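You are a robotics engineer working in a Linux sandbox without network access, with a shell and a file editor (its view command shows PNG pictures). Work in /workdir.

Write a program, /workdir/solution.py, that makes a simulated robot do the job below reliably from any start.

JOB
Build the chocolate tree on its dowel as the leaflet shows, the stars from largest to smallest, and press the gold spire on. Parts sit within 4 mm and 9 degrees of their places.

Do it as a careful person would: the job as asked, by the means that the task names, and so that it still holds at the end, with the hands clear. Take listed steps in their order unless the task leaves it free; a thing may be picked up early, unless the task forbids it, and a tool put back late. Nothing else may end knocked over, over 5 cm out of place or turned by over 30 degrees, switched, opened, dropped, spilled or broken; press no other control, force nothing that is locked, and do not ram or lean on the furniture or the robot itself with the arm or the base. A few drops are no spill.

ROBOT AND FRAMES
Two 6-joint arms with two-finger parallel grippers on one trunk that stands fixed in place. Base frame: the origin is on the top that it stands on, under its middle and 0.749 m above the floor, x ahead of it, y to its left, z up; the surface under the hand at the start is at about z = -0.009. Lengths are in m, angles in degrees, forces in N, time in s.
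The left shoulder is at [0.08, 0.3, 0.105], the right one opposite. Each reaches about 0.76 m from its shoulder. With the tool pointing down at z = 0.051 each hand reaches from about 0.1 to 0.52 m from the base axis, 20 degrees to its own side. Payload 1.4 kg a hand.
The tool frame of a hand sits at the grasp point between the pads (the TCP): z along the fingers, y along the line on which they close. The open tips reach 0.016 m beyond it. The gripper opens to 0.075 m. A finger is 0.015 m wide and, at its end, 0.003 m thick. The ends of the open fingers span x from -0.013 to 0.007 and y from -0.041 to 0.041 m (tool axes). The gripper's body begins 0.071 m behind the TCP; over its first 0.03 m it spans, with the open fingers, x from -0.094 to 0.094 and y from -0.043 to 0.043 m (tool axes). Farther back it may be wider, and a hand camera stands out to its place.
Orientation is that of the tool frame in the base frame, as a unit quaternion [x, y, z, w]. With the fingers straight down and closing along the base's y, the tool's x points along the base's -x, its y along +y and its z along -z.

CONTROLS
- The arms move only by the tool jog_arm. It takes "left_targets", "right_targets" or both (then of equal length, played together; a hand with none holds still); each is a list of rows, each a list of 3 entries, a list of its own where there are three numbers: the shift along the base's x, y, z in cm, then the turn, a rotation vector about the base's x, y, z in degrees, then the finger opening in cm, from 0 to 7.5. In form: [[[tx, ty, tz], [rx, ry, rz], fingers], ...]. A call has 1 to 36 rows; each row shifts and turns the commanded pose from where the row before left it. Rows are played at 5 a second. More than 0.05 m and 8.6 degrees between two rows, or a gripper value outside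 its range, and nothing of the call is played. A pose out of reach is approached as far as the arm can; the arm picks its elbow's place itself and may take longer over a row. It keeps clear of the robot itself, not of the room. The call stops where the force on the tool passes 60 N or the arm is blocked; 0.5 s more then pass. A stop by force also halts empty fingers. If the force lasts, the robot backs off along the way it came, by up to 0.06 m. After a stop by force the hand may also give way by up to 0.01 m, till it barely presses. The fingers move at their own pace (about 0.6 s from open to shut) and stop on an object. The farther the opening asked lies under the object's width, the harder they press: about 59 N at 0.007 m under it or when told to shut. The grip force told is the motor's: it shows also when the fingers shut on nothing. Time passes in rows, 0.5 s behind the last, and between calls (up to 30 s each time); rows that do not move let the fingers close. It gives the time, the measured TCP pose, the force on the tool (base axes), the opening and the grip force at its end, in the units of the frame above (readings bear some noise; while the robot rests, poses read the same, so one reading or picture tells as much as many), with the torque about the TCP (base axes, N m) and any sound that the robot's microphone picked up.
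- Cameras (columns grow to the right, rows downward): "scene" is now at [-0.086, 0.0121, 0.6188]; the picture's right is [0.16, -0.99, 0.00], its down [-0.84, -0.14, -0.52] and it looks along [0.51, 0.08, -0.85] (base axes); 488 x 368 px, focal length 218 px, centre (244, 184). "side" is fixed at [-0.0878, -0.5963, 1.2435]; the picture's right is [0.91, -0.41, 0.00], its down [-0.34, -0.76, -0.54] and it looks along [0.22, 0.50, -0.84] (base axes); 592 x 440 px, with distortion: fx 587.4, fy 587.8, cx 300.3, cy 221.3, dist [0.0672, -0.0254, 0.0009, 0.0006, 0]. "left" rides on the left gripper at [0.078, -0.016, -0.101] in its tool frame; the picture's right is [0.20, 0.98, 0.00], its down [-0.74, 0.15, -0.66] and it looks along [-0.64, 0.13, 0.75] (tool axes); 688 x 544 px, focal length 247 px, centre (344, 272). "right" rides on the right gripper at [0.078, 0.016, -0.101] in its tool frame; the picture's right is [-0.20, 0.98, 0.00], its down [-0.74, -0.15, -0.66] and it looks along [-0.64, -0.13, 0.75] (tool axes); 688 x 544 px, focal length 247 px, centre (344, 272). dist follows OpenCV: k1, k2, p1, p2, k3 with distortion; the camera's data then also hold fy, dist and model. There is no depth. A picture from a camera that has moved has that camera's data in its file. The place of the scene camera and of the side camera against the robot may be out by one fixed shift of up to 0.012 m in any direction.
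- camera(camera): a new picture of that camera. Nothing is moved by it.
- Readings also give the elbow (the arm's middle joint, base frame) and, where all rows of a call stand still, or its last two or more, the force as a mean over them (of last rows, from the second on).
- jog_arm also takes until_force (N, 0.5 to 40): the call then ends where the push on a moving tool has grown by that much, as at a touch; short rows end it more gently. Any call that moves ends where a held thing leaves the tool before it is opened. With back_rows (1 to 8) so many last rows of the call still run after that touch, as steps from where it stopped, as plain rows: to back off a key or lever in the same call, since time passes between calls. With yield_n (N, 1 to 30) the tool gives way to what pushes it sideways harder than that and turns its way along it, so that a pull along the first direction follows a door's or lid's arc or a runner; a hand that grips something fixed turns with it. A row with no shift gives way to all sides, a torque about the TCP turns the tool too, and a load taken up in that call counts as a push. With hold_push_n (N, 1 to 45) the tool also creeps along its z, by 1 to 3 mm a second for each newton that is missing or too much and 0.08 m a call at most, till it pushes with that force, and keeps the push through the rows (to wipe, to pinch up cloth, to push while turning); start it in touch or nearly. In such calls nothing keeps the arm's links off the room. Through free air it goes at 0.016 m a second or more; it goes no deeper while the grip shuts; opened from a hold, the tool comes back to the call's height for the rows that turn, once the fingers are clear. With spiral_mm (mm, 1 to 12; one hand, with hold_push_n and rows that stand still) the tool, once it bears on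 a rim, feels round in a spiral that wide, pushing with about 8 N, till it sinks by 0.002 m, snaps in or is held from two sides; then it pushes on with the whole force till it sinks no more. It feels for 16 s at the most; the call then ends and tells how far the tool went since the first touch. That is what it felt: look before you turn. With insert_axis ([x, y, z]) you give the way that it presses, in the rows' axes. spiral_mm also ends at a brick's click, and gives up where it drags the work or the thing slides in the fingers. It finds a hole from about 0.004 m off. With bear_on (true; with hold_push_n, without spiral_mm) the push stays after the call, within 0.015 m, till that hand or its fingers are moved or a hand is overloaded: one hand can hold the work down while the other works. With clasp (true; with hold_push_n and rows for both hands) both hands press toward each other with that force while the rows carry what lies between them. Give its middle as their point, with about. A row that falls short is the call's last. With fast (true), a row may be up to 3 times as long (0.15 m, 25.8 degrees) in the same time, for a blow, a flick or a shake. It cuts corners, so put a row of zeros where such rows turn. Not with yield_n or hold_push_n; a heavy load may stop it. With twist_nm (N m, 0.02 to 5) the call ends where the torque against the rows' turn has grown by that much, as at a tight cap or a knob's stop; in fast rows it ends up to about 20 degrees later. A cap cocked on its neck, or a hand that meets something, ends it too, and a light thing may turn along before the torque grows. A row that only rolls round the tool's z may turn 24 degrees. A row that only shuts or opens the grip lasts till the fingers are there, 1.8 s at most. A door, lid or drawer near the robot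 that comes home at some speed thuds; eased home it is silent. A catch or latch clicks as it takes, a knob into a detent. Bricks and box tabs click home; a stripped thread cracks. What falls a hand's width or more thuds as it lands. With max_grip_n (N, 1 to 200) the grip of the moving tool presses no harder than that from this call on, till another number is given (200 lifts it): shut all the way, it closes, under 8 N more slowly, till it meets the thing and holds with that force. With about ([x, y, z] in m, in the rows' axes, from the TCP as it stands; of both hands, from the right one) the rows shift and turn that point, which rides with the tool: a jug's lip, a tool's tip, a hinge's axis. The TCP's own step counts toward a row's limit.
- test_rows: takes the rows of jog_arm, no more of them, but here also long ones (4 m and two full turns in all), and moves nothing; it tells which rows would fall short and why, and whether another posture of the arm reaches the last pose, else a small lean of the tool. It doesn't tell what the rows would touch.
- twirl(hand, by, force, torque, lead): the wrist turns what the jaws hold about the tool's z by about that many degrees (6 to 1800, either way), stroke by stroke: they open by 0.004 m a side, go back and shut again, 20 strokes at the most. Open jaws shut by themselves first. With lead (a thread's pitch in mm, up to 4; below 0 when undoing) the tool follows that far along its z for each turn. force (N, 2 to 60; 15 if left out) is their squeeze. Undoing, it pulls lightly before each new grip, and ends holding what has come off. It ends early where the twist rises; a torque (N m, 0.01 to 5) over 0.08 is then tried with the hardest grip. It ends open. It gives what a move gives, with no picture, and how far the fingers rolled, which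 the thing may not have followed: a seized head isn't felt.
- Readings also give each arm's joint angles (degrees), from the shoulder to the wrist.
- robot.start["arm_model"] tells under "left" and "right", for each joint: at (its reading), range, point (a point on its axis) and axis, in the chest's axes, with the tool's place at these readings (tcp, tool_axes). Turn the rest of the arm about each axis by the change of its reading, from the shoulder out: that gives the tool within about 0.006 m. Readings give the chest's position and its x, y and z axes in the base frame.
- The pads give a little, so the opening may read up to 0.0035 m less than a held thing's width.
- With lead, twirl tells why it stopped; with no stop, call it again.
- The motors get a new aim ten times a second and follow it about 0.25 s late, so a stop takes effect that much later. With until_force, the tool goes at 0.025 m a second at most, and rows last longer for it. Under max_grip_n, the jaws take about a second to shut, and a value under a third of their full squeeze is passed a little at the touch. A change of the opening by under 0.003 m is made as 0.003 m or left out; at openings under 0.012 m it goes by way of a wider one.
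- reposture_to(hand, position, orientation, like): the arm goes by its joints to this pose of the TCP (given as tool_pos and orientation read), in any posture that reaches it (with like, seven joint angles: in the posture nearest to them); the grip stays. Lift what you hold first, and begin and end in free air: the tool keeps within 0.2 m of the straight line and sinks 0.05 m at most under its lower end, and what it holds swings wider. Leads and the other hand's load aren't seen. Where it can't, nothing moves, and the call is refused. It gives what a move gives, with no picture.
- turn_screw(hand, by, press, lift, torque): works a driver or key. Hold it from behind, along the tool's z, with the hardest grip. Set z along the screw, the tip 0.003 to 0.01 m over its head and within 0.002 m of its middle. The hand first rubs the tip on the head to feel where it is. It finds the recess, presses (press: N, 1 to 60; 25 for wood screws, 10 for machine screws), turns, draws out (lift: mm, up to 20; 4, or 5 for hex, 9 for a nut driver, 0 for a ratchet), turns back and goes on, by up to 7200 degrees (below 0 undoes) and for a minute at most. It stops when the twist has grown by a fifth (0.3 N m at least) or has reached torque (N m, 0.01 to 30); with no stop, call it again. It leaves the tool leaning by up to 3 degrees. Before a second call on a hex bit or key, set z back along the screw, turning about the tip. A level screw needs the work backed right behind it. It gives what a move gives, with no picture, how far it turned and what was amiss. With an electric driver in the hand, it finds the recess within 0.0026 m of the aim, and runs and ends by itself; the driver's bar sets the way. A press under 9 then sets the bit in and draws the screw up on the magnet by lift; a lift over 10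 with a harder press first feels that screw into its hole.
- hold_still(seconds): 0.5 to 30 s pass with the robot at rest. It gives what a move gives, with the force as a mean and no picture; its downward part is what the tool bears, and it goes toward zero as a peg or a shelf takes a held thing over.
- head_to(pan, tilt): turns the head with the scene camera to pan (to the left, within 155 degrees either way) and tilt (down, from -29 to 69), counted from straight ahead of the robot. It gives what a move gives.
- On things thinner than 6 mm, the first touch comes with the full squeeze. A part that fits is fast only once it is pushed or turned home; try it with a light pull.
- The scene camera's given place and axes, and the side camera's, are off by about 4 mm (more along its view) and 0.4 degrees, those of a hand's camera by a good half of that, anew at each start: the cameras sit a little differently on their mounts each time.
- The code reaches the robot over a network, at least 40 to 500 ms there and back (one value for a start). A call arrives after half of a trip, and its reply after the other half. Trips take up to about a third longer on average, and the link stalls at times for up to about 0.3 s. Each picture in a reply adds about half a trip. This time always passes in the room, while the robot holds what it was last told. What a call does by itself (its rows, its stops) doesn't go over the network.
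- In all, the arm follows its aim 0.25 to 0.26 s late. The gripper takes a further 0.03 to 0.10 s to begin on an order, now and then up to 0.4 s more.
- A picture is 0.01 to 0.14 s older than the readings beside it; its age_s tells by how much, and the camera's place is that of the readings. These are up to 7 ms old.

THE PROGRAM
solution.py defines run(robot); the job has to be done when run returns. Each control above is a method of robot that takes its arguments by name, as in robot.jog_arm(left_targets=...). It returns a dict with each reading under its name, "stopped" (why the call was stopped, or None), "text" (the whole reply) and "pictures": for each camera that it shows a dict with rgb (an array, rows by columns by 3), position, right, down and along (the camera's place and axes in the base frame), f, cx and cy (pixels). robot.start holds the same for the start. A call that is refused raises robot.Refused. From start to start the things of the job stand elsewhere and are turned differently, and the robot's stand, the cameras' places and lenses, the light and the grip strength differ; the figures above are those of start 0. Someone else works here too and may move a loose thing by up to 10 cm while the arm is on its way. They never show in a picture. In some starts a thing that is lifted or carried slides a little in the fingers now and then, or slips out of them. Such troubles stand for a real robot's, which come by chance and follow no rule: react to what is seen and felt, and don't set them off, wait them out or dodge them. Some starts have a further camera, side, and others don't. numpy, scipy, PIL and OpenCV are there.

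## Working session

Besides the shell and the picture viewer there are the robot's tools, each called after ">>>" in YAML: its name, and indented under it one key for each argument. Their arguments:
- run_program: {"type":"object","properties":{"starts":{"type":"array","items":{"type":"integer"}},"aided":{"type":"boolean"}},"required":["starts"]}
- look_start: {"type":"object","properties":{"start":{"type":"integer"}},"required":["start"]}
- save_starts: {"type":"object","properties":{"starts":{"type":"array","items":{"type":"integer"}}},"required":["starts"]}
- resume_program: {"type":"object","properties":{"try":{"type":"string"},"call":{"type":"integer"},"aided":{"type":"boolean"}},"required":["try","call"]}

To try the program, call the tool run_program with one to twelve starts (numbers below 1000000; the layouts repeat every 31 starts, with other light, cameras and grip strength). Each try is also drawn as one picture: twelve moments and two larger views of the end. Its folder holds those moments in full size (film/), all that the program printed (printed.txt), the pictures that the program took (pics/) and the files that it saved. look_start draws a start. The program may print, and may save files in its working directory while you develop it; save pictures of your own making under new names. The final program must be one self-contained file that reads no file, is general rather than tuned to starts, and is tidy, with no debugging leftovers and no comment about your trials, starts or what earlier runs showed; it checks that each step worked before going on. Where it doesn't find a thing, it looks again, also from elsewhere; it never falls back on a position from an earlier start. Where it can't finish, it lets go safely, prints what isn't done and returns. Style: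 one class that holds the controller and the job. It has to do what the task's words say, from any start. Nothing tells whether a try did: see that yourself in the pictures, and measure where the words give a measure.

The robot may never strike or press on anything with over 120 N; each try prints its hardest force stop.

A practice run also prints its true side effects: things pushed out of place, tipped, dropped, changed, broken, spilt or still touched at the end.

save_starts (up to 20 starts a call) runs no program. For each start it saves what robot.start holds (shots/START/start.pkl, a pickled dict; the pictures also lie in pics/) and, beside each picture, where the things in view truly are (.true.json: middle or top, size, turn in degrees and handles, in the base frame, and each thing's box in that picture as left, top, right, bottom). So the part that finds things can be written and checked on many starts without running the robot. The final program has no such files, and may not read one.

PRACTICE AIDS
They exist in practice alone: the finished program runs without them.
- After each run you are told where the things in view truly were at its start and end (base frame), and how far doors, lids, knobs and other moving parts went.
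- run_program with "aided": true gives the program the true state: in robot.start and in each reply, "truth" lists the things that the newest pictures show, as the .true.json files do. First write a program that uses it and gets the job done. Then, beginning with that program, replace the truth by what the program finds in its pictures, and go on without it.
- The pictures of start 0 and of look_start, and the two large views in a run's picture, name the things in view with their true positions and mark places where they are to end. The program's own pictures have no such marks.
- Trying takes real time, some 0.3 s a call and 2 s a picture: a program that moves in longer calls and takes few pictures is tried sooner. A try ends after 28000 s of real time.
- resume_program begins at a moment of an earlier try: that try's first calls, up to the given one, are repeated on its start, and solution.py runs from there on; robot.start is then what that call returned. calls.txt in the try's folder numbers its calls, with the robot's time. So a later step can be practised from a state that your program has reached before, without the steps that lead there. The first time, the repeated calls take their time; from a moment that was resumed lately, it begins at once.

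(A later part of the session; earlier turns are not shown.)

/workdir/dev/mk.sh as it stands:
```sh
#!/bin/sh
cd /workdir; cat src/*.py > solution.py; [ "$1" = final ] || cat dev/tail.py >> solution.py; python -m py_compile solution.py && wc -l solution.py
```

```bash
cd /workdir && cp -r src dev/src_037 && sh dev/mk.sh && awk 'length > 120 {print FILENAME": "FNR": "length}' src/*.py; cat dev/brief.py
```

```text
2040 solution.py
src/c_move.py: 131: 122
import sys,glob,re
for d in sorted(sum([glob.glob('/workdir/runs/%s*'%a) for a in sys.argv[1:]],[])):
    print('==',d[14:]);L=open(d+'/dev.txt').read().split('\n');cur=None;n=0;out=[]
    for l in L:
        if l.startswith('PLAN'):
            w=l.split();out.append(' '.join(w[1:2]+w[3:]).replace('star ','s').replace('cost ','c').replace('left','L').replace('right','R').split('[')[0].strip())
        elif ' thread ' in l: out[-1]+='.' if not re.search(r'known \d+ \| [a-z]+( \d)? MISS',l) else l.split()[2]
        elif l.startswith(('PRINT','   !')) or 'FORGET' in l: out.append('\n  <'+l.strip()[:110]+'>')
        elif 'leave_on' in l and re.search(r'\| (star \d|ring|trunk|spire) MISS',l): out[-1]+='?'
    print(' | '.join(out))
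```

>>> run_program:
  starts: [153,133,134,145,147,128,152,41,47,49,50,184]
  aided: true

```text
start 153: the program ran to its end; ended at 1382 s after 1020 calls; force stops 0; side effects: none; picture: runs/037_start153/film.png
truly, at the start (base frame, m): marble tree foot middle [0.377, 0.009, 0.097], turned -104.0 degrees; chocolate trunk middle [0.23, 0.122, 0.007], turned 108.0 degrees; chocolate star middle [0.36, -0.426, 0.0], turned -45.0 degrees; white chocolate ring middle [0.477, 0.305, 0.001], turned 61.0 degrees; chocolate star middle [0.402, 0.204, 0.0], turned -82.0 degrees; white chocolate ring middle [0.201, -0.09, 0.001], turned -68.0 degrees; chocolate star middle [0.272, 0.429, 0.0], turned -64.0 degrees; white chocolate ring middle [0.38, -0.299, 0.001], turned 28.0 degrees; chocolate star middle [0.379, -0.169, 0.0], turned 67.0 degrees; white chocolate ring middle [0.092, -0.18, 0.001], turned 61.0 degrees; chocolate star middle [0.211, 0.275, 0.0], turned 3.0 degrees; white chocolate ring middle [0.501, 0.221, 0.001], turned 62.0 degrees; chocolate star middle [0.276, -0.234, 0.0], turned -98.0 degrees; gold spire middle [0.532, -0.114, 0.008], turned -45.0 degrees; chocolate tree leaflet middle [0.635, 0.326, 0.127], turned -91.0 degrees
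truly, at the end (base frame, m): marble tree foot middle [0.377, 0.009, 0.097], turned -104.0 degrees; chocolate trunk middle [0.377, 0.009, 0.031], turned 73.0 degrees; chocolate star middle [0.377, 0.009, 0.05], turned 10.0 degrees; white chocolate ring middle [0.376, 0.009, 0.141], turned 25.0 degrees; chocolate star middle [0.376, 0.009, 0.076], turned -141.0 degrees; white chocolate ring middle [0.377, 0.009, 0.063], turned -32.0 degrees; chocolate star middle [0.376, 0.009, 0.102], turned -171.0 degrees; white chocolate ring middle [0.377, 0.009, 0.115], turned 64.0 degrees; chocolate star middle [0.377, 0.009, 0.128], turned 40.0 degrees; white chocolate ring middle [0.377, 0.009, 0.167], turned 154.0 degrees; chocolate star middle [0.377, 0.009, 0.154], turned -50.0 degrees; white chocolate ring middle [0.377, 0.009, 0.089], turned 22.0 degrees; chocolate star middle [0.377, 0.009, 0.18], turned -79.0 degrees; gold spire middle [0.377, 0.009, 0.221], turned -135.0 degrees; chocolate tree leaflet middle [0.635, 0.326, 0.127], turned -91.0 degrees
Trouble: the star 2 slipped out of the fingers.
Trouble: the left arm was stopped: a pose was out of reach.
stack 13 snapped True calls 1020 pics 159 clock 1382.0 cpu 53

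start 133: the program ran to its end; ended at 1450 s after 1100 calls; force stops 0; side effects: none; picture: runs/037_start133/film.png
truly, at the start (base frame, m): marble tree foot middle [0.299, 0.092, 0.098], turned -179.0 degrees; chocolate trunk middle [0.359, 0.489, 0.007], turned 98.0 degrees; chocolate star middle [0.535, -0.162, 0.0], turned 145.0 degrees; white chocolate ring middle [0.495, 0.126, 0.001], turned 122.0 degrees; chocolate star middle [0.25, 0.284, 0.0], turned -5.0 degrees; white chocolate ring middle [0.276, -0.178, 0.001], turned -75.0 degrees; chocolate star middle [0.44, 0.292, 0.0], turned 172.0 degrees; white chocolate ring middle [0.331, -0.184, 0.001], turned 131.0 degrees; chocolate star middle [0.416, -0.327, 0.0], turned 173.0 degrees; white chocolate ring middle [0.271, -0.053, 0.001], turned 141.0 degrees; chocolate star middle [0.514, 0.431, 0.0], turned 113.0 degrees; white chocolate ring middle [0.482, 0.054, 0.001], turned 73.0 degrees; chocolate star middle [0.144, -0.171, 0.0], turned -145.0 degrees; gold spire middle [0.548, -0.022, 0.008], turned -180.0 degrees; chocolate tree leaflet middle [0.676, 0.233, 0.127], turned -93.0 degrees
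truly, at the end (base frame, m): marble tree foot middle [0.303, 0.091, 0.098], turned -179.0 degrees; chocolate trunk middle [0.303, 0.092, 0.031], turned 29.0 degrees; chocolate star middle [0.303, 0.091, 0.05], turned 172.0 degrees; white chocolate ring middle [0.302, 0.092, 0.115], turned 113.0 degrees; chocolate star middle [0.302, 0.091, 0.076], turned -158.0 degrees; white chocolate ring middle [0.303, 0.092, 0.141], turned -45.0 degrees; chocolate star middle [0.302, 0.091, 0.102], turned 112.0 degrees; white chocolate ring middle [0.303, 0.091, 0.167], turned 151.0 degrees; chocolate star middle [0.302, 0.091, 0.128], turned -157.0 degrees; white chocolate ring middle [0.302, 0.092, 0.063], turned 130.0 degrees; chocolate star middle [0.303, 0.091, 0.154], turned 52.0 degrees; white chocolate ring middle [0.303, 0.091, 0.089], turned 100.0 degrees; chocolate star middle [0.302, 0.091, 0.18], turned -38.0 degrees; gold spire middle [0.303, 0.091, 0.221], turned -107.0 degrees
Trouble: the star 1 isn't where it was.
Trouble: the star 6 has slid in the fingers.
stack 13 snapped True calls 1100 pics 176 clock 1449.4 cpu 63

start 134: the program ran to its end; ended at 1653 s after 1406 calls; force stops 0; side effects: tr spire broken; picture: runs/037_start134/film.png
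truly, at the start (base frame, m): marble tree foot middle [0.331, -0.218, 0.094], turned -97.0 degrees; chocolate trunk middle [0.42, 0.149, 0.004], turned -50.0 degrees; chocolate star middle [0.229, -0.629, -0.003], turned 15.0 degrees; white chocolate ring middle [0.144, -0.009, -0.002], turned 158.0 degrees; chocolate star middle [0.136, -0.125, -0.003], turned 146.0 degrees; white chocolate ring middle [0.35, -0.348, -0.002], turned 3.0 degrees; chocolate star middle [0.279, 0.145, -0.003], turned -87.0 degrees; white chocolate ring middle [0.274, -0.442, -0.002], turned -172.0 degrees; chocolate star middle [0.366, -0.431, -0.003], turned -18.0 degrees; white chocolate ring middle [0.484, -0.263, -0.002], turned -126.0 degrees; chocolate star middle [0.378, -0.061, -0.003], turned -152.0 degrees; white chocolate ring middle [0.531, 0.077, -0.002], turned 1.0 degrees; chocolate star middle [0.116, -0.436, -0.003], turned -90.0 degrees; gold spire middle [0.564, -0.342, 0.005], turned 105.0 degrees; chocolate tree leaflet middle [0.678, 0.019, 0.124], turned -96.0 degrees
truly, at the end (base frame, m): marble tree foot middle [0.333, -0.217, 0.094], turned -97.0 degrees; chocolate trunk middle [0.332, -0.217, 0.028], turned -88.0 degrees; chocolate star middle [0.332, -0.217, 0.047], turned 130.0 degrees; white chocolate ring middle [0.333, -0.217, 0.138], turned 103.0 degrees; chocolate star middle [0.332, -0.217, 0.073], turned 41.0 degrees; white chocolate ring middle [0.333, -0.217, 0.06], turned 23.0 degrees; chocolate star middle [0.332, -0.216, 0.099], turned -109.0 degrees; white chocolate ring middle [0.332, -0.217, 0.112], turned -121.0 degrees; chocolate star middle [0.332, -0.217, 0.125], turned 40.0 degrees; white chocolate ring middle [0.333, -0.217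, 0.086], turned -136.0 degrees; chocolate star middle [0.332, -0.217, 0.151], turned -110.0 degrees; white chocolate ring middle [0.332, -0.216, 0.164], turned -24.0 degrees; chocolate star middle [0.332, -0.216, 0.177], turned 101.0 degrees; gold spire middle [0.5, -0.518, 0.002], turned 12.0 degrees
Trouble: the star 1 isn't where it was.
Trouble: the spire isn't where it was.
Trouble: the spire isn't where it was.
Trouble: the spire isn't where it was.
Trouble: the spire isn't where it was.
Trouble: the spire isn't where it was.
Trouble: the spire isn't where it was.
Trouble: the spire isn't where it was.
Trouble: the spire isn't where it was.
Trouble: the spire isn't where it was.
Not done: these parts aren't on the tree: spire
stack 12 snapped False calls 1406 pics 223 clock 1653.0 cpu 108

start 145: the program ran to its end; ended at 1100 s after 1015 calls; force stops 0; side effects: none; picture: runs/037_start145/film.png
truly, at the start (base frame, m): marble tree foot middle [0.169, 0.067, 0.098], turned -14.0 degrees; chocolate trunk middle [0.215, 0.217, 0.008], turned -115.0 degrees; chocolate star middle [0.326, -0.419, 0.001], turned 37.0 degrees; white chocolate ring middle [0.429, 0.234, 0.002], turned -8.0 degrees; chocolate star middle [0.345, 0.037, 0.001], turned -30.0 degrees; white chocolate ring middle [0.244, -0.216, 0.002], turned 34.0 degrees; chocolate star middle [0.293, 0.4, 0.001], turned 67.0 degrees; white chocolate ring middle [0.463, -0.19, 0.002], turned -57.0 degrees; chocolate star middle [0.372, -0.143, 0.001], turned -94.0 degrees; white chocolate ring middle [0.253, -0.278, 0.002], turned 121.0 degrees; chocolate star middle [0.433, 0.437, 0.001], turned 113.0 degrees; white chocolate ring middle [0.518, 0.089, 0.002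], turned -93.0 degrees; chocolate star middle [0.123, -0.14, 0.001], turned -89.0 degrees; gold spire middle [0.587, -0.008, 0.008], turned -159.0 degrees; chocolate tree leaflet middle [0.669, 0.258, 0.127], turned -94.0 degrees
truly, at the end (base frame, m): marble tree foot middle [0.169, 0.067, 0.098], turned -14.0 degrees; chocolate trunk middle [0.169, 0.067, 0.032], turned -110.0 degrees; chocolate star middle [0.169, 0.067, 0.051], turned 160.0 degrees; white chocolate ring middle [0.169, 0.067, 0.09], turned -75.0 degrees; chocolate star middle [0.169, 0.067, 0.077], turned 8.0 degrees; chocolate star middle [0.169, 0.067, 0.103], turned 38.0 degrees; white chocolate ring middle [0.169, 0.067, 0.168], turned 16.0 degrees; chocolate star middle [0.169, 0.067, 0.129], turned -111.0 degrees; white chocolate ring middle [0.168, 0.068, 0.142], turned 136.0 degrees; chocolate star middle [0.169, 0.067, 0.155], turned 39.0 degrees; white chocolate ring middle [0.169, 0.067, 0.116], turned -136.0 degrees; chocolate star middle [0.169, 0.067, 0.181], turned -112.0 degrees; gold spire middle [0.169, 0.067, 0.221], turned -121.0 degrees
stack 13 snapped True calls 1015 pics 160 clock 1099.6 cpu 57

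start 147: the program ran to its end; ended at 1241 s after 1029 calls; force stops 0; side effects: none; picture: runs/037_start147/film.png
truly, at the start (base frame, m): marble tree foot middle [0.361, -0.008, 0.099], turned -96.0 degrees; chocolate trunk middle [0.074, 0.137, 0.009], turned -76.0 degrees; chocolate star middle [0.369, -0.247, 0.002], turned 29.0 degrees; white chocolate ring middle [0.363, 0.474, 0.003], turned 74.0 degrees; chocolate star middle [0.306, 0.311, 0.002], turned 20.0 degrees; white chocolate ring middle [0.25, 0.143, 0.003], turned -118.0 degrees; chocolate star middle [0.177, 0.486, 0.002], turned -81.0 degrees; white chocolate ring middle [0.108, -0.014, 0.003], turned 10.0 degrees; chocolate star middle [0.549, 0.065, 0.002], turned 156.0 degrees; white chocolate ring middle [0.215, -0.115, 0.003], turned 108.0 degrees; chocolate star middle [0.368, 0.562, 0.002], turned 115.0 degrees; white chocolate ring middle [0.213, 0.02, 0.003], turned 176.0 degrees; chocolate star middle [0.112, -0.173, 0.002], turned 66.0 degrees; gold spire middle [0.348, 0.201, 0.009], turned 4.0 degrees; chocolate tree leaflet middle [0.56, 0.356, 0.129], turned -89.0 degrees
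truly, at the end (base frame, m): marble tree foot middle [0.361, -0.008, 0.099], turned -96.0 degrees; chocolate trunk middle [0.362, -0.008, 0.033], turned -163.0 degrees; chocolate star middle [0.361, -0.007, 0.052], turned 40.0 degrees; white chocolate ring middle [0.361, -0.008, 0.169], turned 9.0 degrees; chocolate star middle [0.361, -0.007, 0.078], turned -51.0 degrees; white chocolate ring middle [0.361, -0.007, 0.117], turned -138.0 degrees; chocolate star middle [0.361, -0.007, 0.104], turned -141.0 degrees; white chocolate ring middle [0.361, -0.007, 0.143], turned 81.0 degrees; chocolate star middle [0.361, -0.008, 0.13], turned 130.0 degrees; white chocolate ring middle [0.361, -0.008, 0.091], turned 133.0 degrees; chocolate star middle [0.361, -0.007, 0.156], turned 40.0 degrees; white chocolate ring middle [0.362, -0.008, 0.065], turned -174.0 degrees; chocolate star middle [0.362, -0.007, 0.182], turned -171.0 degrees; gold spire middle [0.361, -0.008, 0.222], turned -141.0 degrees; chocolate tree leaflet middle [0.56, 0.356, 0.129], turned -89.0 degrees
Trouble: the left arm got no grip on the trunk.
stack 13 snapped True calls 1029 pics 162 clock 1240.7 cpu 61

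start 128: the program ran to its end; ended at 1145 s after 946 calls; force stops 0; side effects: none; picture: runs/037_start128/film.png
truly, at the start (base frame, m): marble tree foot middle [0.315, -0.068, 0.099], turned 97.0 degrees; chocolate trunk middle [0.459, -0.16, 0.009], turned 59.0 degrees; chocolate star middle [0.271, -0.459, 0.002], turned 85.0 degrees; white chocolate ring middle [0.255, -0.195, 0.003], turned -89.0 degrees; chocolate star middle [0.216, 0.125, 0.002], turned -11.0 degrees; white chocolate ring middle [0.19, 0.007, 0.003], turned -112.0 degrees; chocolate star middle [0.296, 0.314, 0.002], turned 85.0 degrees; white chocolate ring middle [0.126, -0.423, 0.003], turned -148.0 degrees; chocolate star middle [0.437, -0.26, 0.002], turned -32.0 degrees; white chocolate ring middle [0.313, -0.341, 0.003], turned 72.0 degrees; chocolate star middle [0.403, 0.201, 0.002], turned -50.0 degrees; white chocolate ring middle [0.394, 0.113, 0.003], turned 24.0 degrees; chocolate star middle [0.051, -0.162, 0.002], turned 38.0 degrees; gold spire middle [0.159, -0.144, 0.01], turned -177.0 degrees; chocolate tree leaflet middle [0.597, 0.132, 0.129], turned -96.0 degrees
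truly, at the end (base frame, m): marble tree foot middle [0.315, -0.068, 0.099], turned 97.0 degrees; chocolate trunk middle [0.315, -0.069, 0.033], turned 79.0 degrees; chocolate star middle [0.315, -0.068, 0.052], turned -162.0 degrees; white chocolate ring middle [0.315, -0.068, 0.065], turned -97.0 degrees; chocolate star middle [0.315, -0.068, 0.078], turned -12.0 degrees; white chocolate ring middle [0.315, -0.068, 0.091], turned -95.0 degrees; chocolate star middle [0.315, -0.069, 0.104], turned 78.0 degrees; white chocolate ring middle [0.315, -0.068, 0.169], turned 31.0 degrees; chocolate star middle [0.315, -0.069, 0.13], turned -12.0 degrees; white chocolate ring middle [0.315, -0.068, 0.143], turned 151.0 degrees; chocolate star middle [0.315, -0.068, 0.156], turned -102.0 degrees; white chocolate ring middle [0.315, -0.068, 0.117], turned 43.0 degrees; chocolate star middle [0.316, -0.069, 0.182], turned 107.0 degrees; gold spire middle [0.315, -0.068, 0.223], turned -143.0 degrees; chocolate tree leaflet middle [0.597, 0.132, 0.129], turned -96.0 degrees
Trouble: the star 2 isn't where it was.
stack 13 snapped True calls 946 pics 173 clock 1145.3 cpu 59

start 152: the program ran to its end; ended at 1202 s after 1008 calls; force stops 0; side effects: none; picture: runs/037_start152/film.png
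truly, at the start (base frame, m): marble tree foot middle [0.285, 0.342, 0.094], turned -6.0 degrees; chocolate trunk middle [0.166, 0.195, 0.003], turned -58.0 degrees; chocolate star middle [0.241, -0.225, -0.004], turned 141.0 degrees; white chocolate ring middle [0.532, 0.401, -0.003], turned -48.0 degrees; chocolate star middle [0.65, 0.386, -0.004], turned -128.0 degrees; white chocolate ring middle [0.426, 0.226, -0.003], turned -5.0 degrees; chocolate star middle [0.45, 0.563, -0.004], turned 16.0 degrees; white chocolate ring middle [0.372, 0.184, -0.003], turned -5.0 degrees; chocolate star middle [0.31, 0.03, -0.004], turned -175.0 degrees; white chocolate ring middle [0.208, -0.008, -0.003], turned 121.0 degrees; chocolate star middle [0.451, 0.069, -0.004], turned -74.0 degrees; white chocolate ring middle [0.501, -0.021, -0.003], turned -94.0 degrees; chocolate star middle [0.046, -0.124, -0.004], turned 31.0 degrees; gold spire middle [0.437, -0.052, 0.004], turned 84.0 degrees; chocolate tree leaflet middle [0.768, 0.177, 0.123], turned -131.0 degrees
truly, at the end (base frame, m): marble tree foot middle [0.288, 0.342, 0.094], turned -6.0 degrees; chocolate trunk middle [0.288, 0.342, 0.027], turned -76.0 degrees; chocolate star middle [0.289, 0.341, 0.046], turned -180.0 degrees; white chocolate ring middle [0.288, 0.341, 0.111], turned -68.0 degrees; chocolate star middle [0.288, 0.342, 0.072], turned -90.0 degrees; white chocolate ring middle [0.288, 0.342, 0.085], turned 5.0 degrees; chocolate star middle [0.287, 0.342, 0.098], turned 0.0 degrees; white chocolate ring middle [0.288, 0.342, 0.059], turned 52.0 degrees; chocolate star middle [0.287, 0.342, 0.124], turned -150.0 degrees; white chocolate ring middle [0.289, 0.342, 0.137], turned -153.0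 degrees; chocolate star middle [0.288, 0.341, 0.15], turned 0.0 degrees; white chocolate ring middle [0.289, 0.342, 0.163], turned -55.0 degrees; chocolate star middle [0.288, 0.342, 0.176], turned -150.0 degrees; gold spire middle [0.288, 0.342, 0.217], turned -127.0 degrees
stack 13 snapped True calls 1008 pics 159 clock 1201.9 cpu 62

start 41: the program ran to its end; ended at 1230 s after 996 calls; force stops 0; side effects: none; picture: runs/037_start41/film.png
truly, at the start (base frame, m): marble tree foot middle [0.331, -0.218, 0.094], turned -97.0 degrees; chocolate trunk middle [0.42, 0.149, 0.004], turned -50.0 degrees; chocolate star middle [0.229, -0.629, -0.003], turned 15.0 degrees; white chocolate ring middle [0.144, -0.009, -0.002], turned 158.0 degrees; chocolate star middle [0.136, -0.125, -0.003], turned 146.0 degrees; white chocolate ring middle [0.35, -0.348, -0.002], turned 3.0 degrees; chocolate star middle [0.279, 0.145, -0.003], turned -87.0 degrees; white chocolate ring middle [0.274, -0.442, -0.002], turned -172.0 degrees; chocolate star middle [0.366, -0.431, -0.003], turned -18.0 degrees; white chocolate ring middle [0.484, -0.263, -0.002], turned -126.0 degrees; chocolate star middle [0.378, -0.061, -0.003], turned -152.0 degrees; white chocolate ring middle [0.531, 0.077, -0.002], turned 1.0 degrees; chocolate star middle [0.116, -0.436, -0.003], turned -90.0 degrees; gold spire middle [0.564, -0.343, 0.005], turned 105.0 degrees; chocolate tree leaflet middle [0.678, 0.019, 0.124], turned -96.0 degrees
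truly, at the end (base frame, m): marble tree foot middle [0.331, -0.217, 0.094], turned -97.0 degrees; chocolate trunk middle [0.332, -0.217, 0.028], turned -93.0 degrees; chocolate star middle [0.331, -0.217, 0.047], turned 131.0 degrees; white chocolate ring middle [0.332, -0.217, 0.138], turned 89.0 degrees; chocolate star middle [0.331, -0.218, 0.073], turned -139.0 degrees; white chocolate ring middle [0.331, -0.217, 0.06], turned 24.0 degrees; chocolate star middle [0.331, -0.217, 0.099], turned -109.0 degrees; white chocolate ring middle [0.332, -0.217, 0.112], turned -121.0 degrees; chocolate star middle [0.331, -0.217, 0.125], turned 41.0 degrees; white chocolate ring middle [0.331, -0.217, 0.086], turned -135.0 degrees; chocolate star middle [0.332, -0.217, 0.151], turned -109.0 degrees; white chocolate ring middle [0.332, -0.217, 0.164], turned -9.0 degrees; chocolate star middle [0.331, -0.217, 0.177], turned 42.0 degrees; gold spire middle [0.331, -0.217, 0.218], turned 108.0 degrees
Trouble: the star 1 isn't where it was.
stack 13 snapped True calls 996 pics 164 clock 1230.0 cpu 64

start 47: the program ran to its end; ended at 1347 s after 895 calls; force stops 0; side effects: none; picture: runs/037_start47/film.png
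truly, at the start (base frame, m): marble tree foot middle [0.346, 0.091, 0.1], turned -81.0 degrees; chocolate trunk middle [0.224, 0.153, 0.01], turned 87.0 degrees; chocolate star middle [0.621, -0.132, 0.003], turned -111.0 degrees; white chocolate ring middle [0.265, 0.224, 0.004], turned 87.0 degrees; chocolate star middle [0.296, 0.379, 0.003], turned 35.0 degrees; white chocolate ring middle [0.448, -0.082, 0.004], turned 107.0 degrees; chocolate star middle [0.445, 0.291, 0.003], turned 94.0 degrees; white chocolate ring middle [0.296, -0.194, 0.004], turned 142.0 degrees; chocolate star middle [0.559, 0.034, 0.003], turned -51.0 degrees; white chocolate ring middle [0.365, -0.243, 0.004], turned 132.0 degrees; chocolate star middle [0.495, 0.422, 0.003], turned 114.0 degrees; white chocolate ring middle [0.373, -0.058, 0.004], turned -124.0 degrees; chocolate star middle [0.197, 0.057, 0.003], turned -111.0 degrees; gold spire middle [0.41, -0.148, 0.01], turned 120.0 degrees; chocolate tree leaflet middle [0.653, 0.313, 0.129], turned -93.0 degrees
truly, at the end (base frame, m): marble tree foot middle [0.347, 0.093, 0.1], turned -82.0 degrees; chocolate trunk middle [0.347, 0.093, 0.034], turned 91.0 degrees; chocolate star middle [0.347, 0.093, 0.053], turned -101.0 degrees; white chocolate ring middle [0.346, 0.093, 0.091], turned 81.0 degrees; chocolate star middle [0.347, 0.093, 0.079], turned -71.0 degrees; white chocolate ring middle [0.347, 0.092, 0.117], turned 93.0 degrees; chocolate star middle [0.347, 0.093, 0.104], turned 79.0 degrees; white chocolate ring middle [0.347, 0.093, 0.143], turned -173.0 degrees; chocolate star middle [0.346, 0.093, 0.13], turned -11.0 degrees; white chocolate ring middle [0.347, 0.093, 0.169], turned 167.0 degrees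; chocolate star middle [0.347, 0.093, 0.156], turned 79.0 degrees; white chocolate ring middle [0.347, 0.093, 0.066], turned -105.0 degrees; chocolate star middle [0.347, 0.093, 0.182], turned -72.0 degrees; gold spire middle [0.347, 0.093, 0.223], turned -130.0 degrees
stack 13 snapped True calls 895 pics 158 clock 1346.9 cpu 51

start 49: the program ran to its end; ended at 1444 s after 999 calls; force stops 0; side effects: none; picture: runs/037_start49/film.png
truly, at the start (base frame, m): marble tree foot middle [0.351, 0.098, 0.099], turned -97.0 degrees; chocolate trunk middle [0.19, 0.039, 0.008], turned 79.0 degrees; chocolate star middle [0.405, -0.234, 0.001], turned 95.0 degrees; white chocolate ring middle [0.364, 0.522, 0.002], turned -156.0 degrees; chocolate star middle [0.371, 0.259, 0.001], turned 101.0 degrees; white chocolate ring middle [0.269, 0.251, 0.002], turned 4.0 degrees; chocolate star middle [0.221, 0.397, 0.001], turned -14.0 degrees; white chocolate ring middle [0.163, -0.163, 0.002], turned 49.0 degrees; chocolate star middle [0.336, -0.061, 0.001], turned -2.0 degrees; white chocolate ring middle [0.518, -0.253, 0.002], turned 92.0 degrees; chocolate star middle [0.462, 0.444, 0.001], turned -66.0 degrees; white chocolate ring middle [0.497, 0.109, 0.002], turned -110.0 degrees; chocolate star middle [0.272, -0.192, 0.001], turned 52.0 degrees; gold spire middle [0.587, 0.011, 0.009], turned -139.0 degrees; chocolate tree leaflet middle [0.686, 0.328, 0.128], turned -91.0 degrees
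truly, at the end (base frame, m): marble tree foot middle [0.352, 0.099, 0.099], turned -97.0 degrees; chocolate trunk middle [0.351, 0.099, 0.032], turned 61.0 degrees; chocolate star middle [0.352, 0.099, 0.051], turned 141.0 degrees; chocolate star middle [0.352, 0.098, 0.077], turned 51.0 degrees; white chocolate ring middle [0.352, 0.099, 0.09], turned 0.0 degrees; chocolate star middle [0.352, 0.099, 0.103], turned -99.0 degrees; white chocolate ring middle [0.351, 0.099, 0.116], turned 108.0 degrees; chocolate star middle [0.352, 0.098, 0.129], turned -10.0 degrees; white chocolate ring middle [0.352, 0.099, 0.142], turned 142.0 degrees; chocolate star middle [0.351, 0.099, 0.155], turned -100.0 degrees; white chocolate ring middle [0.352, 0.099, 0.064], turned -136.0 degrees; chocolate star middle [0.351, 0.098, 0.181], turned 50.0 degrees; gold spire middle [0.352, 0.099, 0.222], turned -140.0 degrees
stack 13 snapped True calls 999 pics 163 clock 1443.5 cpu 60

start 50: the program ran to its end; ended at 1058 s after 959 calls; force stops 0; side effects: none; picture: runs/037_start50/film.png
truly, at the start (base frame, m): marble tree foot middle [0.368, -0.041, 0.103], turned -96.0 degrees; chocolate trunk middle [0.29, 0.157, 0.013], turned 138.0 degrees; chocolate star middle [0.487, -0.3, 0.006], turned 138.0 degrees; white chocolate ring middle [0.509, 0.042, 0.007], turned -80.0 degrees; chocolate star middle [0.257, 0.373, 0.006], turned -58.0 degrees; white chocolate ring middle [0.2, -0.158, 0.007], turned 13.0 degrees; chocolate star middle [0.467, 0.383, 0.006], turned -81.0 degrees; white chocolate ring middle [0.293, -0.433, 0.007], turned -151.0 degrees; chocolate star middle [0.498, -0.126, 0.006], turned -100.0 degrees; white chocolate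 ring middle [0.2, -0.098, 0.007], turned 157.0 degrees; chocolate star middle [0.195, 0.173, 0.006], turned -25.0 degrees; white chocolate ring middle [0.461, 0.215, 0.007], turned 76.0 degrees; chocolate star middle [0.286, -0.346, 0.006], turned -55.0 degrees; gold spire middle [0.244, 0.017, 0.013], turned -28.0 degrees; chocolate tree leaflet middle [0.682, 0.185, 0.132], turned -99.0 degrees
truly, at the end (base frame, m): marble tree foot middle [0.368, -0.041, 0.103], turned -96.0 degrees; chocolate trunk middle [0.368, -0.04, 0.037], turned 148.0 degrees; chocolate star middle [0.368, -0.041, 0.056], turned -170.0 degrees; white chocolate ring middle [0.368, -0.041, 0.069], turned -100.0 degrees; chocolate star middle [0.367, -0.04, 0.082], turned -80.0 degrees; white chocolate ring middle [0.368, -0.041, 0.121], turned 38.0 degrees; chocolate star middle [0.368, -0.041, 0.108], turned -110.0 degrees; white chocolate ring middle [0.368, -0.041, 0.172], turned -81.0 degrees; chocolate star middle [0.368, -0.041, 0.134], turned -139.0 degrees; white chocolate ring middle [0.368, -0.041, 0.095], turned 176.0 degrees; chocolate star middle [0.368, -0.04, 0.159], turned -49.0 degrees; white chocolate ring middle [0.368, -0.041, 0.147], turned 26.0 degrees; chocolate star middle [0.368, -0.04, 0.185], turned -16.0 degrees; gold spire middle [0.368, -0.041, 0.226], turned -142.0 degrees
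Trouble: the star 5 slipped out of the fingers.
stack 13 snapped True calls 959 pics 159 clock 1057.6 cpu 57

start 184: the program ran to its end; ended at 1187 s after 1049 calls; force stops 0; side effects: none; picture: runs/037_start184/film.png
truly, at the start (base frame, m): marble tree foot middle [0.377, 0.009, 0.097], turned -104.0 degrees; chocolate trunk middle [0.23, 0.122, 0.007], turned 108.0 degrees; chocolate star middle [0.36, -0.426, 0.0], turned -45.0 degrees; white chocolate ring middle [0.477, 0.305, 0.001], turned 61.0 degrees; chocolate star middle [0.402, 0.204, 0.0], turned -82.0 degrees; white chocolate ring middle [0.201, -0.09, 0.001], turned -68.0 degrees; chocolate star middle [0.272, 0.429, 0.0], turned -64.0 degrees; white chocolate ring middle [0.38, -0.299, 0.001], turned 28.0 degrees; chocolate star middle [0.379, -0.169, 0.0], turned 67.0 degrees; white chocolate ring middle [0.092, -0.18, 0.001], turned 61.0 degrees; chocolate star middle [0.211, 0.275, 0.0], turned 3.0 degrees; white chocolate ring middle [0.501, 0.221, 0.001], turned 62.0 degrees; chocolate star middle [0.276, -0.234, 0.0], turned -98.0 degrees; gold spire middle [0.532, -0.114, 0.008], turned -45.0 degrees; chocolate tree leaflet middle [0.635, 0.326, 0.127], turned -91.0 degrees
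truly, at the end (base frame, m): marble tree foot middle [0.377, 0.009, 0.097], turned -104.0 degrees; chocolate trunk middle [0.377, 0.009, 0.031], turned 85.0 degrees; chocolate star middle [0.376, 0.009, 0.05], turned 10.0 degrees; white chocolate ring middle [0.377, 0.009, 0.141], turned 21.0 degrees; chocolate star middle [0.376, 0.009, 0.076], turned -140.0 degrees; white chocolate ring middle [0.377, 0.009, 0.063], turned -39.0 degrees; chocolate star middle [0.376, 0.009, 0.102], turned -169.0 degrees; white chocolate ring middle [0.376, 0.009, 0.115], turned 67.0 degrees; chocolate star middle [0.376, 0.009, 0.128], turned 40.0 degrees; white chocolate ring middle [0.376, 0.008, 0.167], turned 154.0 degrees; chocolate star middle [0.376, 0.008, 0.154], turned -49.0 degrees; white chocolate ring middle [0.376, 0.009, 0.089], turned 22.0 degrees; chocolate star middle [0.377, 0.009, 0.18], turned -79.0 degrees; gold spire middle [0.377, 0.009, 0.221], turned -135.0 degrees; chocolate tree leaflet middle [0.635, 0.326, 0.127], turned -91.0 degrees
Trouble: the left arm was stopped: a pose was out of reach.
stack 13 snapped True calls 1049 pics 156 clock 1186.6 cpu 48
```

```bash
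cd /workdir && grep -n "PLAN" runs/037_start134/dev.txt | tail -14; awk '/PLAN.*spire/{f=1} f' runs/037_start134/dev.txt | cut -c1-220 | head -90
```

```text
157:PLAN 705 t920 ring right h45 a45 cost 0.2  [53.8  7.8]
168:PLAN 871 t1032 star 6 right h301 a-30 cost 4.7 relay [ 12.7 -44. ]
176:PLAN 920 t1102 star 6 right h21 a35 cost 0.1  [25.9 -7.1]
188:PLAN 1019 t1191 spire right h-74 a35 cost 4.5 relay [ 56.7 -30.9]
195:PLAN 1053 t1241 spire left h33 a0 cost 0.3  [33.9 -2.7]
222:PLAN 1143 t1352 spire right h-65 a10 cost 2.0  [ 49.4 -48.5]
227:PLAN 1157 t1370 spire right h-67 a10 cost 2.1  [ 49.7 -48.3]
232:PLAN 1174 t1388 spire right h-67 a10 cost 2.1  [ 49.7 -48.3]
237:PLAN 1188 t1405 spire right h-67 a10 cost 2.1  [ 49.7 -48.3]
242:PLAN 1202 t1425 spire right h-67 a10 cost 2.1  [ 49.7 -48.3]
257:PLAN 1281 t1498 spire right h311 a35 cost 3.2 relay [ 51.9 -54.3]
272:PLAN 1365 t1589 spire right h285 a35 cost 3.3 relay [ 53.  -53.8]
279:PLAN 1382 t1615 spire right h-64 a10 cost 2.0  [ 49.4 -48.8]
285:PLAN 1398 t1637 spire right h-64 a10 cost 2.0  [ 49.5 -48.5]
PLAN 1019 t1191 spire right h-74 a35 cost 4.5 relay [ 56.7 -30.9]
  look 1022 r confirm fits 1 known 15 | spire q0.84 n146 [12.5  0.4  0.1] tilt88
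  look 1028 r confirm fits 1 known 15 | spire q0.91 n141 [12.5  0.4  0.1] tilt88
  grasp 1033 True 18.2 6.2
  look 1038 r pick fits 1 known 15 | spire q0.70 n86 [12.6  1.6 -1.4] tilt88 | foot MISS [ 9.8 -2.   1.4] tilt0
  look 1041 r put_down fits 1 known 15 | spire q0.69 n83 [8.  0.5 1.3] tilt86 | foot MISS [ 9.8 -2.   1.4] tilt0
  look 1047 r confirm fits 1 known 15 | spire q0.79 n142 [ 3.8 -1.4  3.4] tilt88
PLAN 1053 t1241 spire left h33 a0 cost 0.3  [33.9 -2.7]
  look 1056 l confirm fits 3 known 15 | spire q0.79 n138 [ 4.4 -2.1  3.3] tilt88
  look 1058 l confirm fits 2 known 15 | spire q0.82 n146 [ 4.2 -2.2  3.1] tilt88
  grasp 1068 True 18.8 5.6
  look 1073 l pick fits 3 known 15 | spire q0.72 n80 [ 6.2 -0.  -0.6] tilt88 | foot q0.89 n59 [ 9.3 -1.5  1.2] tilt0
  look 1076 l thread fits 6 known 15 | spire q0.63 n73 [6.4 0.4 1. ] tilt0 | foot q0.98 n12 [ 9.3 -1.4  1.4] tilt0 | off [ 1.6  2.3 21.9] true [ 1.  3. 22.]
  look 1085 r thread fits 8 known 15 | spire q0.61 n59 [10.4 -1.8  0.4] tilt7 | foot q0.85 n19 [ 9.3 -1.3  1.4] tilt0 | off [ 2.8 -1.9  2.1] true [ 3. -3.  3.]
  look 1086 l thread fits 6 known 15 | spire MISS [10.  -2.4  1.2] tilt7 | foot MISS [ 9.4 -1.3  1.4] tilt0 | off [ 2.3 -2.5  2.9] true [ 3. -3.  3.]
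  look 1092 r thread fits 8 known 15 | spire q0.83 n53 [ 8.3 -0.3 -0.9] tilt4 | foot q0.75 n19 [ 9.4 -1.3  1.3] tilt0 | off [-3.8  5.9  2. ] true [0. 2. 4.]
  look 1093 l thread fits 6 known 15 | spire MISS [ 8.3  0.1 -1.3] tilt4 | foot MISS [ 9.4 -1.3  1.3] tilt0 | off [-3.8  6.3  1.7] true [0. 2. 4.]
  look 1098 r thread fits 8 known 15 | spire q0.74 n64 [ 9.7 -0.  -1.5] tilt3 | foot q0.71 n20 [ 9.4 -1.3  1.3] tilt0 | off [-0.1  0.   3.3] true [ 0. -1.  6.]
  look 1099 l thread fits 4 known 15 | spire MISS [ 9.5  0.  -1.7] tilt3 | foot MISS [ 9.5 -1.3  1.3] tilt0 | off [-0.3  0.1  3. ] true [ 0. -1.  6.]
  look 1102 l entered fits 5 known 15 | spire MISS [ 9.2  0.  -1.7] tilt3 | foot MISS [ 9.7 -1.1  1.3] tilt0 | off [-0.6 -0.  -2. ] true [ 0. -1.  1.]
  look 1103 r entered fits 7 known 15 | spire q0.73 n61 [ 9.1  0.1 -2. ] tilt3 | foot MISS [ 9.5 -1.2  1.3] tilt0 | off [-0.7  0.2 -2.3] true [ 0. -1.  1.]
   ! 1107 None ['heard: thud']
  look 1110 l leave_on_dowel fits 3 known 15 | foot MISS [ 9.6 -1.3  1.3] tilt0 | spire MISS [-157.4  299.7  218.3] tilt88
  FORGET 1110 spire
  look 1113 l inspect fits 2 known 15
  look 1116 l inspect fits 2 known 15
  look 1119 l inspect fits 3 known 15
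  FORGET 1119 spire
  look 1124 r inspect fits 2 known 15
  look 1127 r inspect fits 2 known 15
  look 1130 r inspect fits 3 known 15
  FORGET 1130 spire
  look 1135 r survey fits 7 known 14
  look 1138 r survey fits 1 known 15 | spire q0.60 n84 [8.3 2.3 3.4] tilt88
PLAN 1143 t1352 spire right h-65 a10 cost 2.0  [ 49.4 -48.5]
  look 1146 r confirm fits 1 known 15 | spire q0.57 n137 [10.   3.8  3.3] tilt88
  look 1149 r confirm fits 0 known 15 | spire MISS [10.   3.8  3.3] tilt88
  look 1152 r inspect fits 1 known 15 | spire q0.58 n220 [10.7  3.8  3.2] tilt88
PRINT Trouble: the spire isn't where it was.
PLAN 1157 t1370 spire right h-67 a10 cost 2.1  [ 49.7 -48.3]
  look 1160 r confirm fits 1 known 15 | spire q0.57 n138 [10.8  3.9  3.2] tilt88
  look 1166 r confirm fits 0 known 15 | spire MISS [10.8  3.9  3.2] tilt88
  look 1169 r inspect fits 1 known 15 | spire q0.57 n176 [10.5  3.6  3.1] tilt88
PRINT Trouble: the spire isn't where it was.
PLAN 1174 t1388 spire right h-67 a10 cost 2.1  [ 49.7 -48.3]
  look 1177 r confirm fits 0 known 15 | spire MISS [10.5  3.6  3.1] tilt88
  look 1180 r inspect fits 0 known 15 | spire MISS [10.5  3.6  3.1] tilt88
  look 1183 r inspect fits 1 known 15 | spire q0.53 n114 [10.3  3.5  3.1] tilt88
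PRINT Trouble: the spire isn't where it was.
PLAN 1188 t1405 spire right h-67 a10 cost 2.1  [ 49.7 -48.3]
  look 1191 r confirm fits 0 known 15 | spire MISS [10.3  3.5  3.1] tilt88
  look 1194 r inspect fits 0 known 15 | spire MISS [10.3  3.5  3.1] tilt88
  look 1197 r inspect fits 0 known 15 | spire MISS [10.3  3.5  3.1] tilt88
PRINT Trouble: the spire isn't where it was.
PLAN 1202 t1425 spire right h-67 a10 cost 2.1  [ 49.7 -48.3]
  look 1205 r confirm fits 0 known 15 | spire MISS [10.3  3.5  3.1] tilt88
  FORGET 1208 spire
  look 1208 r inspect fits 0 known 14
PRINT Trouble: the spire isn't where it was.
  look 1211 r survey fits 7 known 14
  look 1214 r survey fits 7 known 14
  look 1217 r survey fits 0 known 14
  look 1220 r survey fits 7 known 14
  look 1223 r survey fits 0 known 14
  look 1226 r survey fits 7 known 14
  look 1229 r survey fits 0 known 14
  look 1232 r survey fits 0 known 14
  look 1235 r survey fits 7 known 14
  look 1238 r survey fits 6 known 15 | spire q0.56 n84 [-2.8  0.7  3.5] tilt88
PLAN 1281 t1498 spire right h311 a35 cost 3.2 relay [ 51.9 -54.3]
  FORGET 1284 spire
  look 1284 r confirm fits 0 known 14
PRINT Trouble: the spire isn't where it was.
  look 1287 r survey fits 6 known 14
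  look 1290 r survey fits 7 known 14
  look 1293 r survey fits 7 known 14
  look 1296 r survey fits 7 known 14
  look 1299 r survey fits 0 known 14
  look 1304 l survey fits 7 known 14
  look 1307 l survey fits 7 known 14
  look 1310 l survey fits 5 known 14
  look 1315 r survey fits 7 known 14
  look 1320 l survey fits 0 known 14
  look 1325 r survey fits 8 known 15 | spire q0.63 n26 [21.3 12.8  3.5] tilt88
PLAN 1365 t1589 spire right h285 a35 cost 3.3 relay [ 53.  -53.8]
  look 1368 r confirm fits 0 known 15 | spire MISS [21.3 12.8  3.5] tilt88
  FORGET 1371 spire
  look 1371 r inspect fits 0 known 14
PRINT Trouble: the spire isn't where it was.
  look 1374 r survey fits 0 known 14
```

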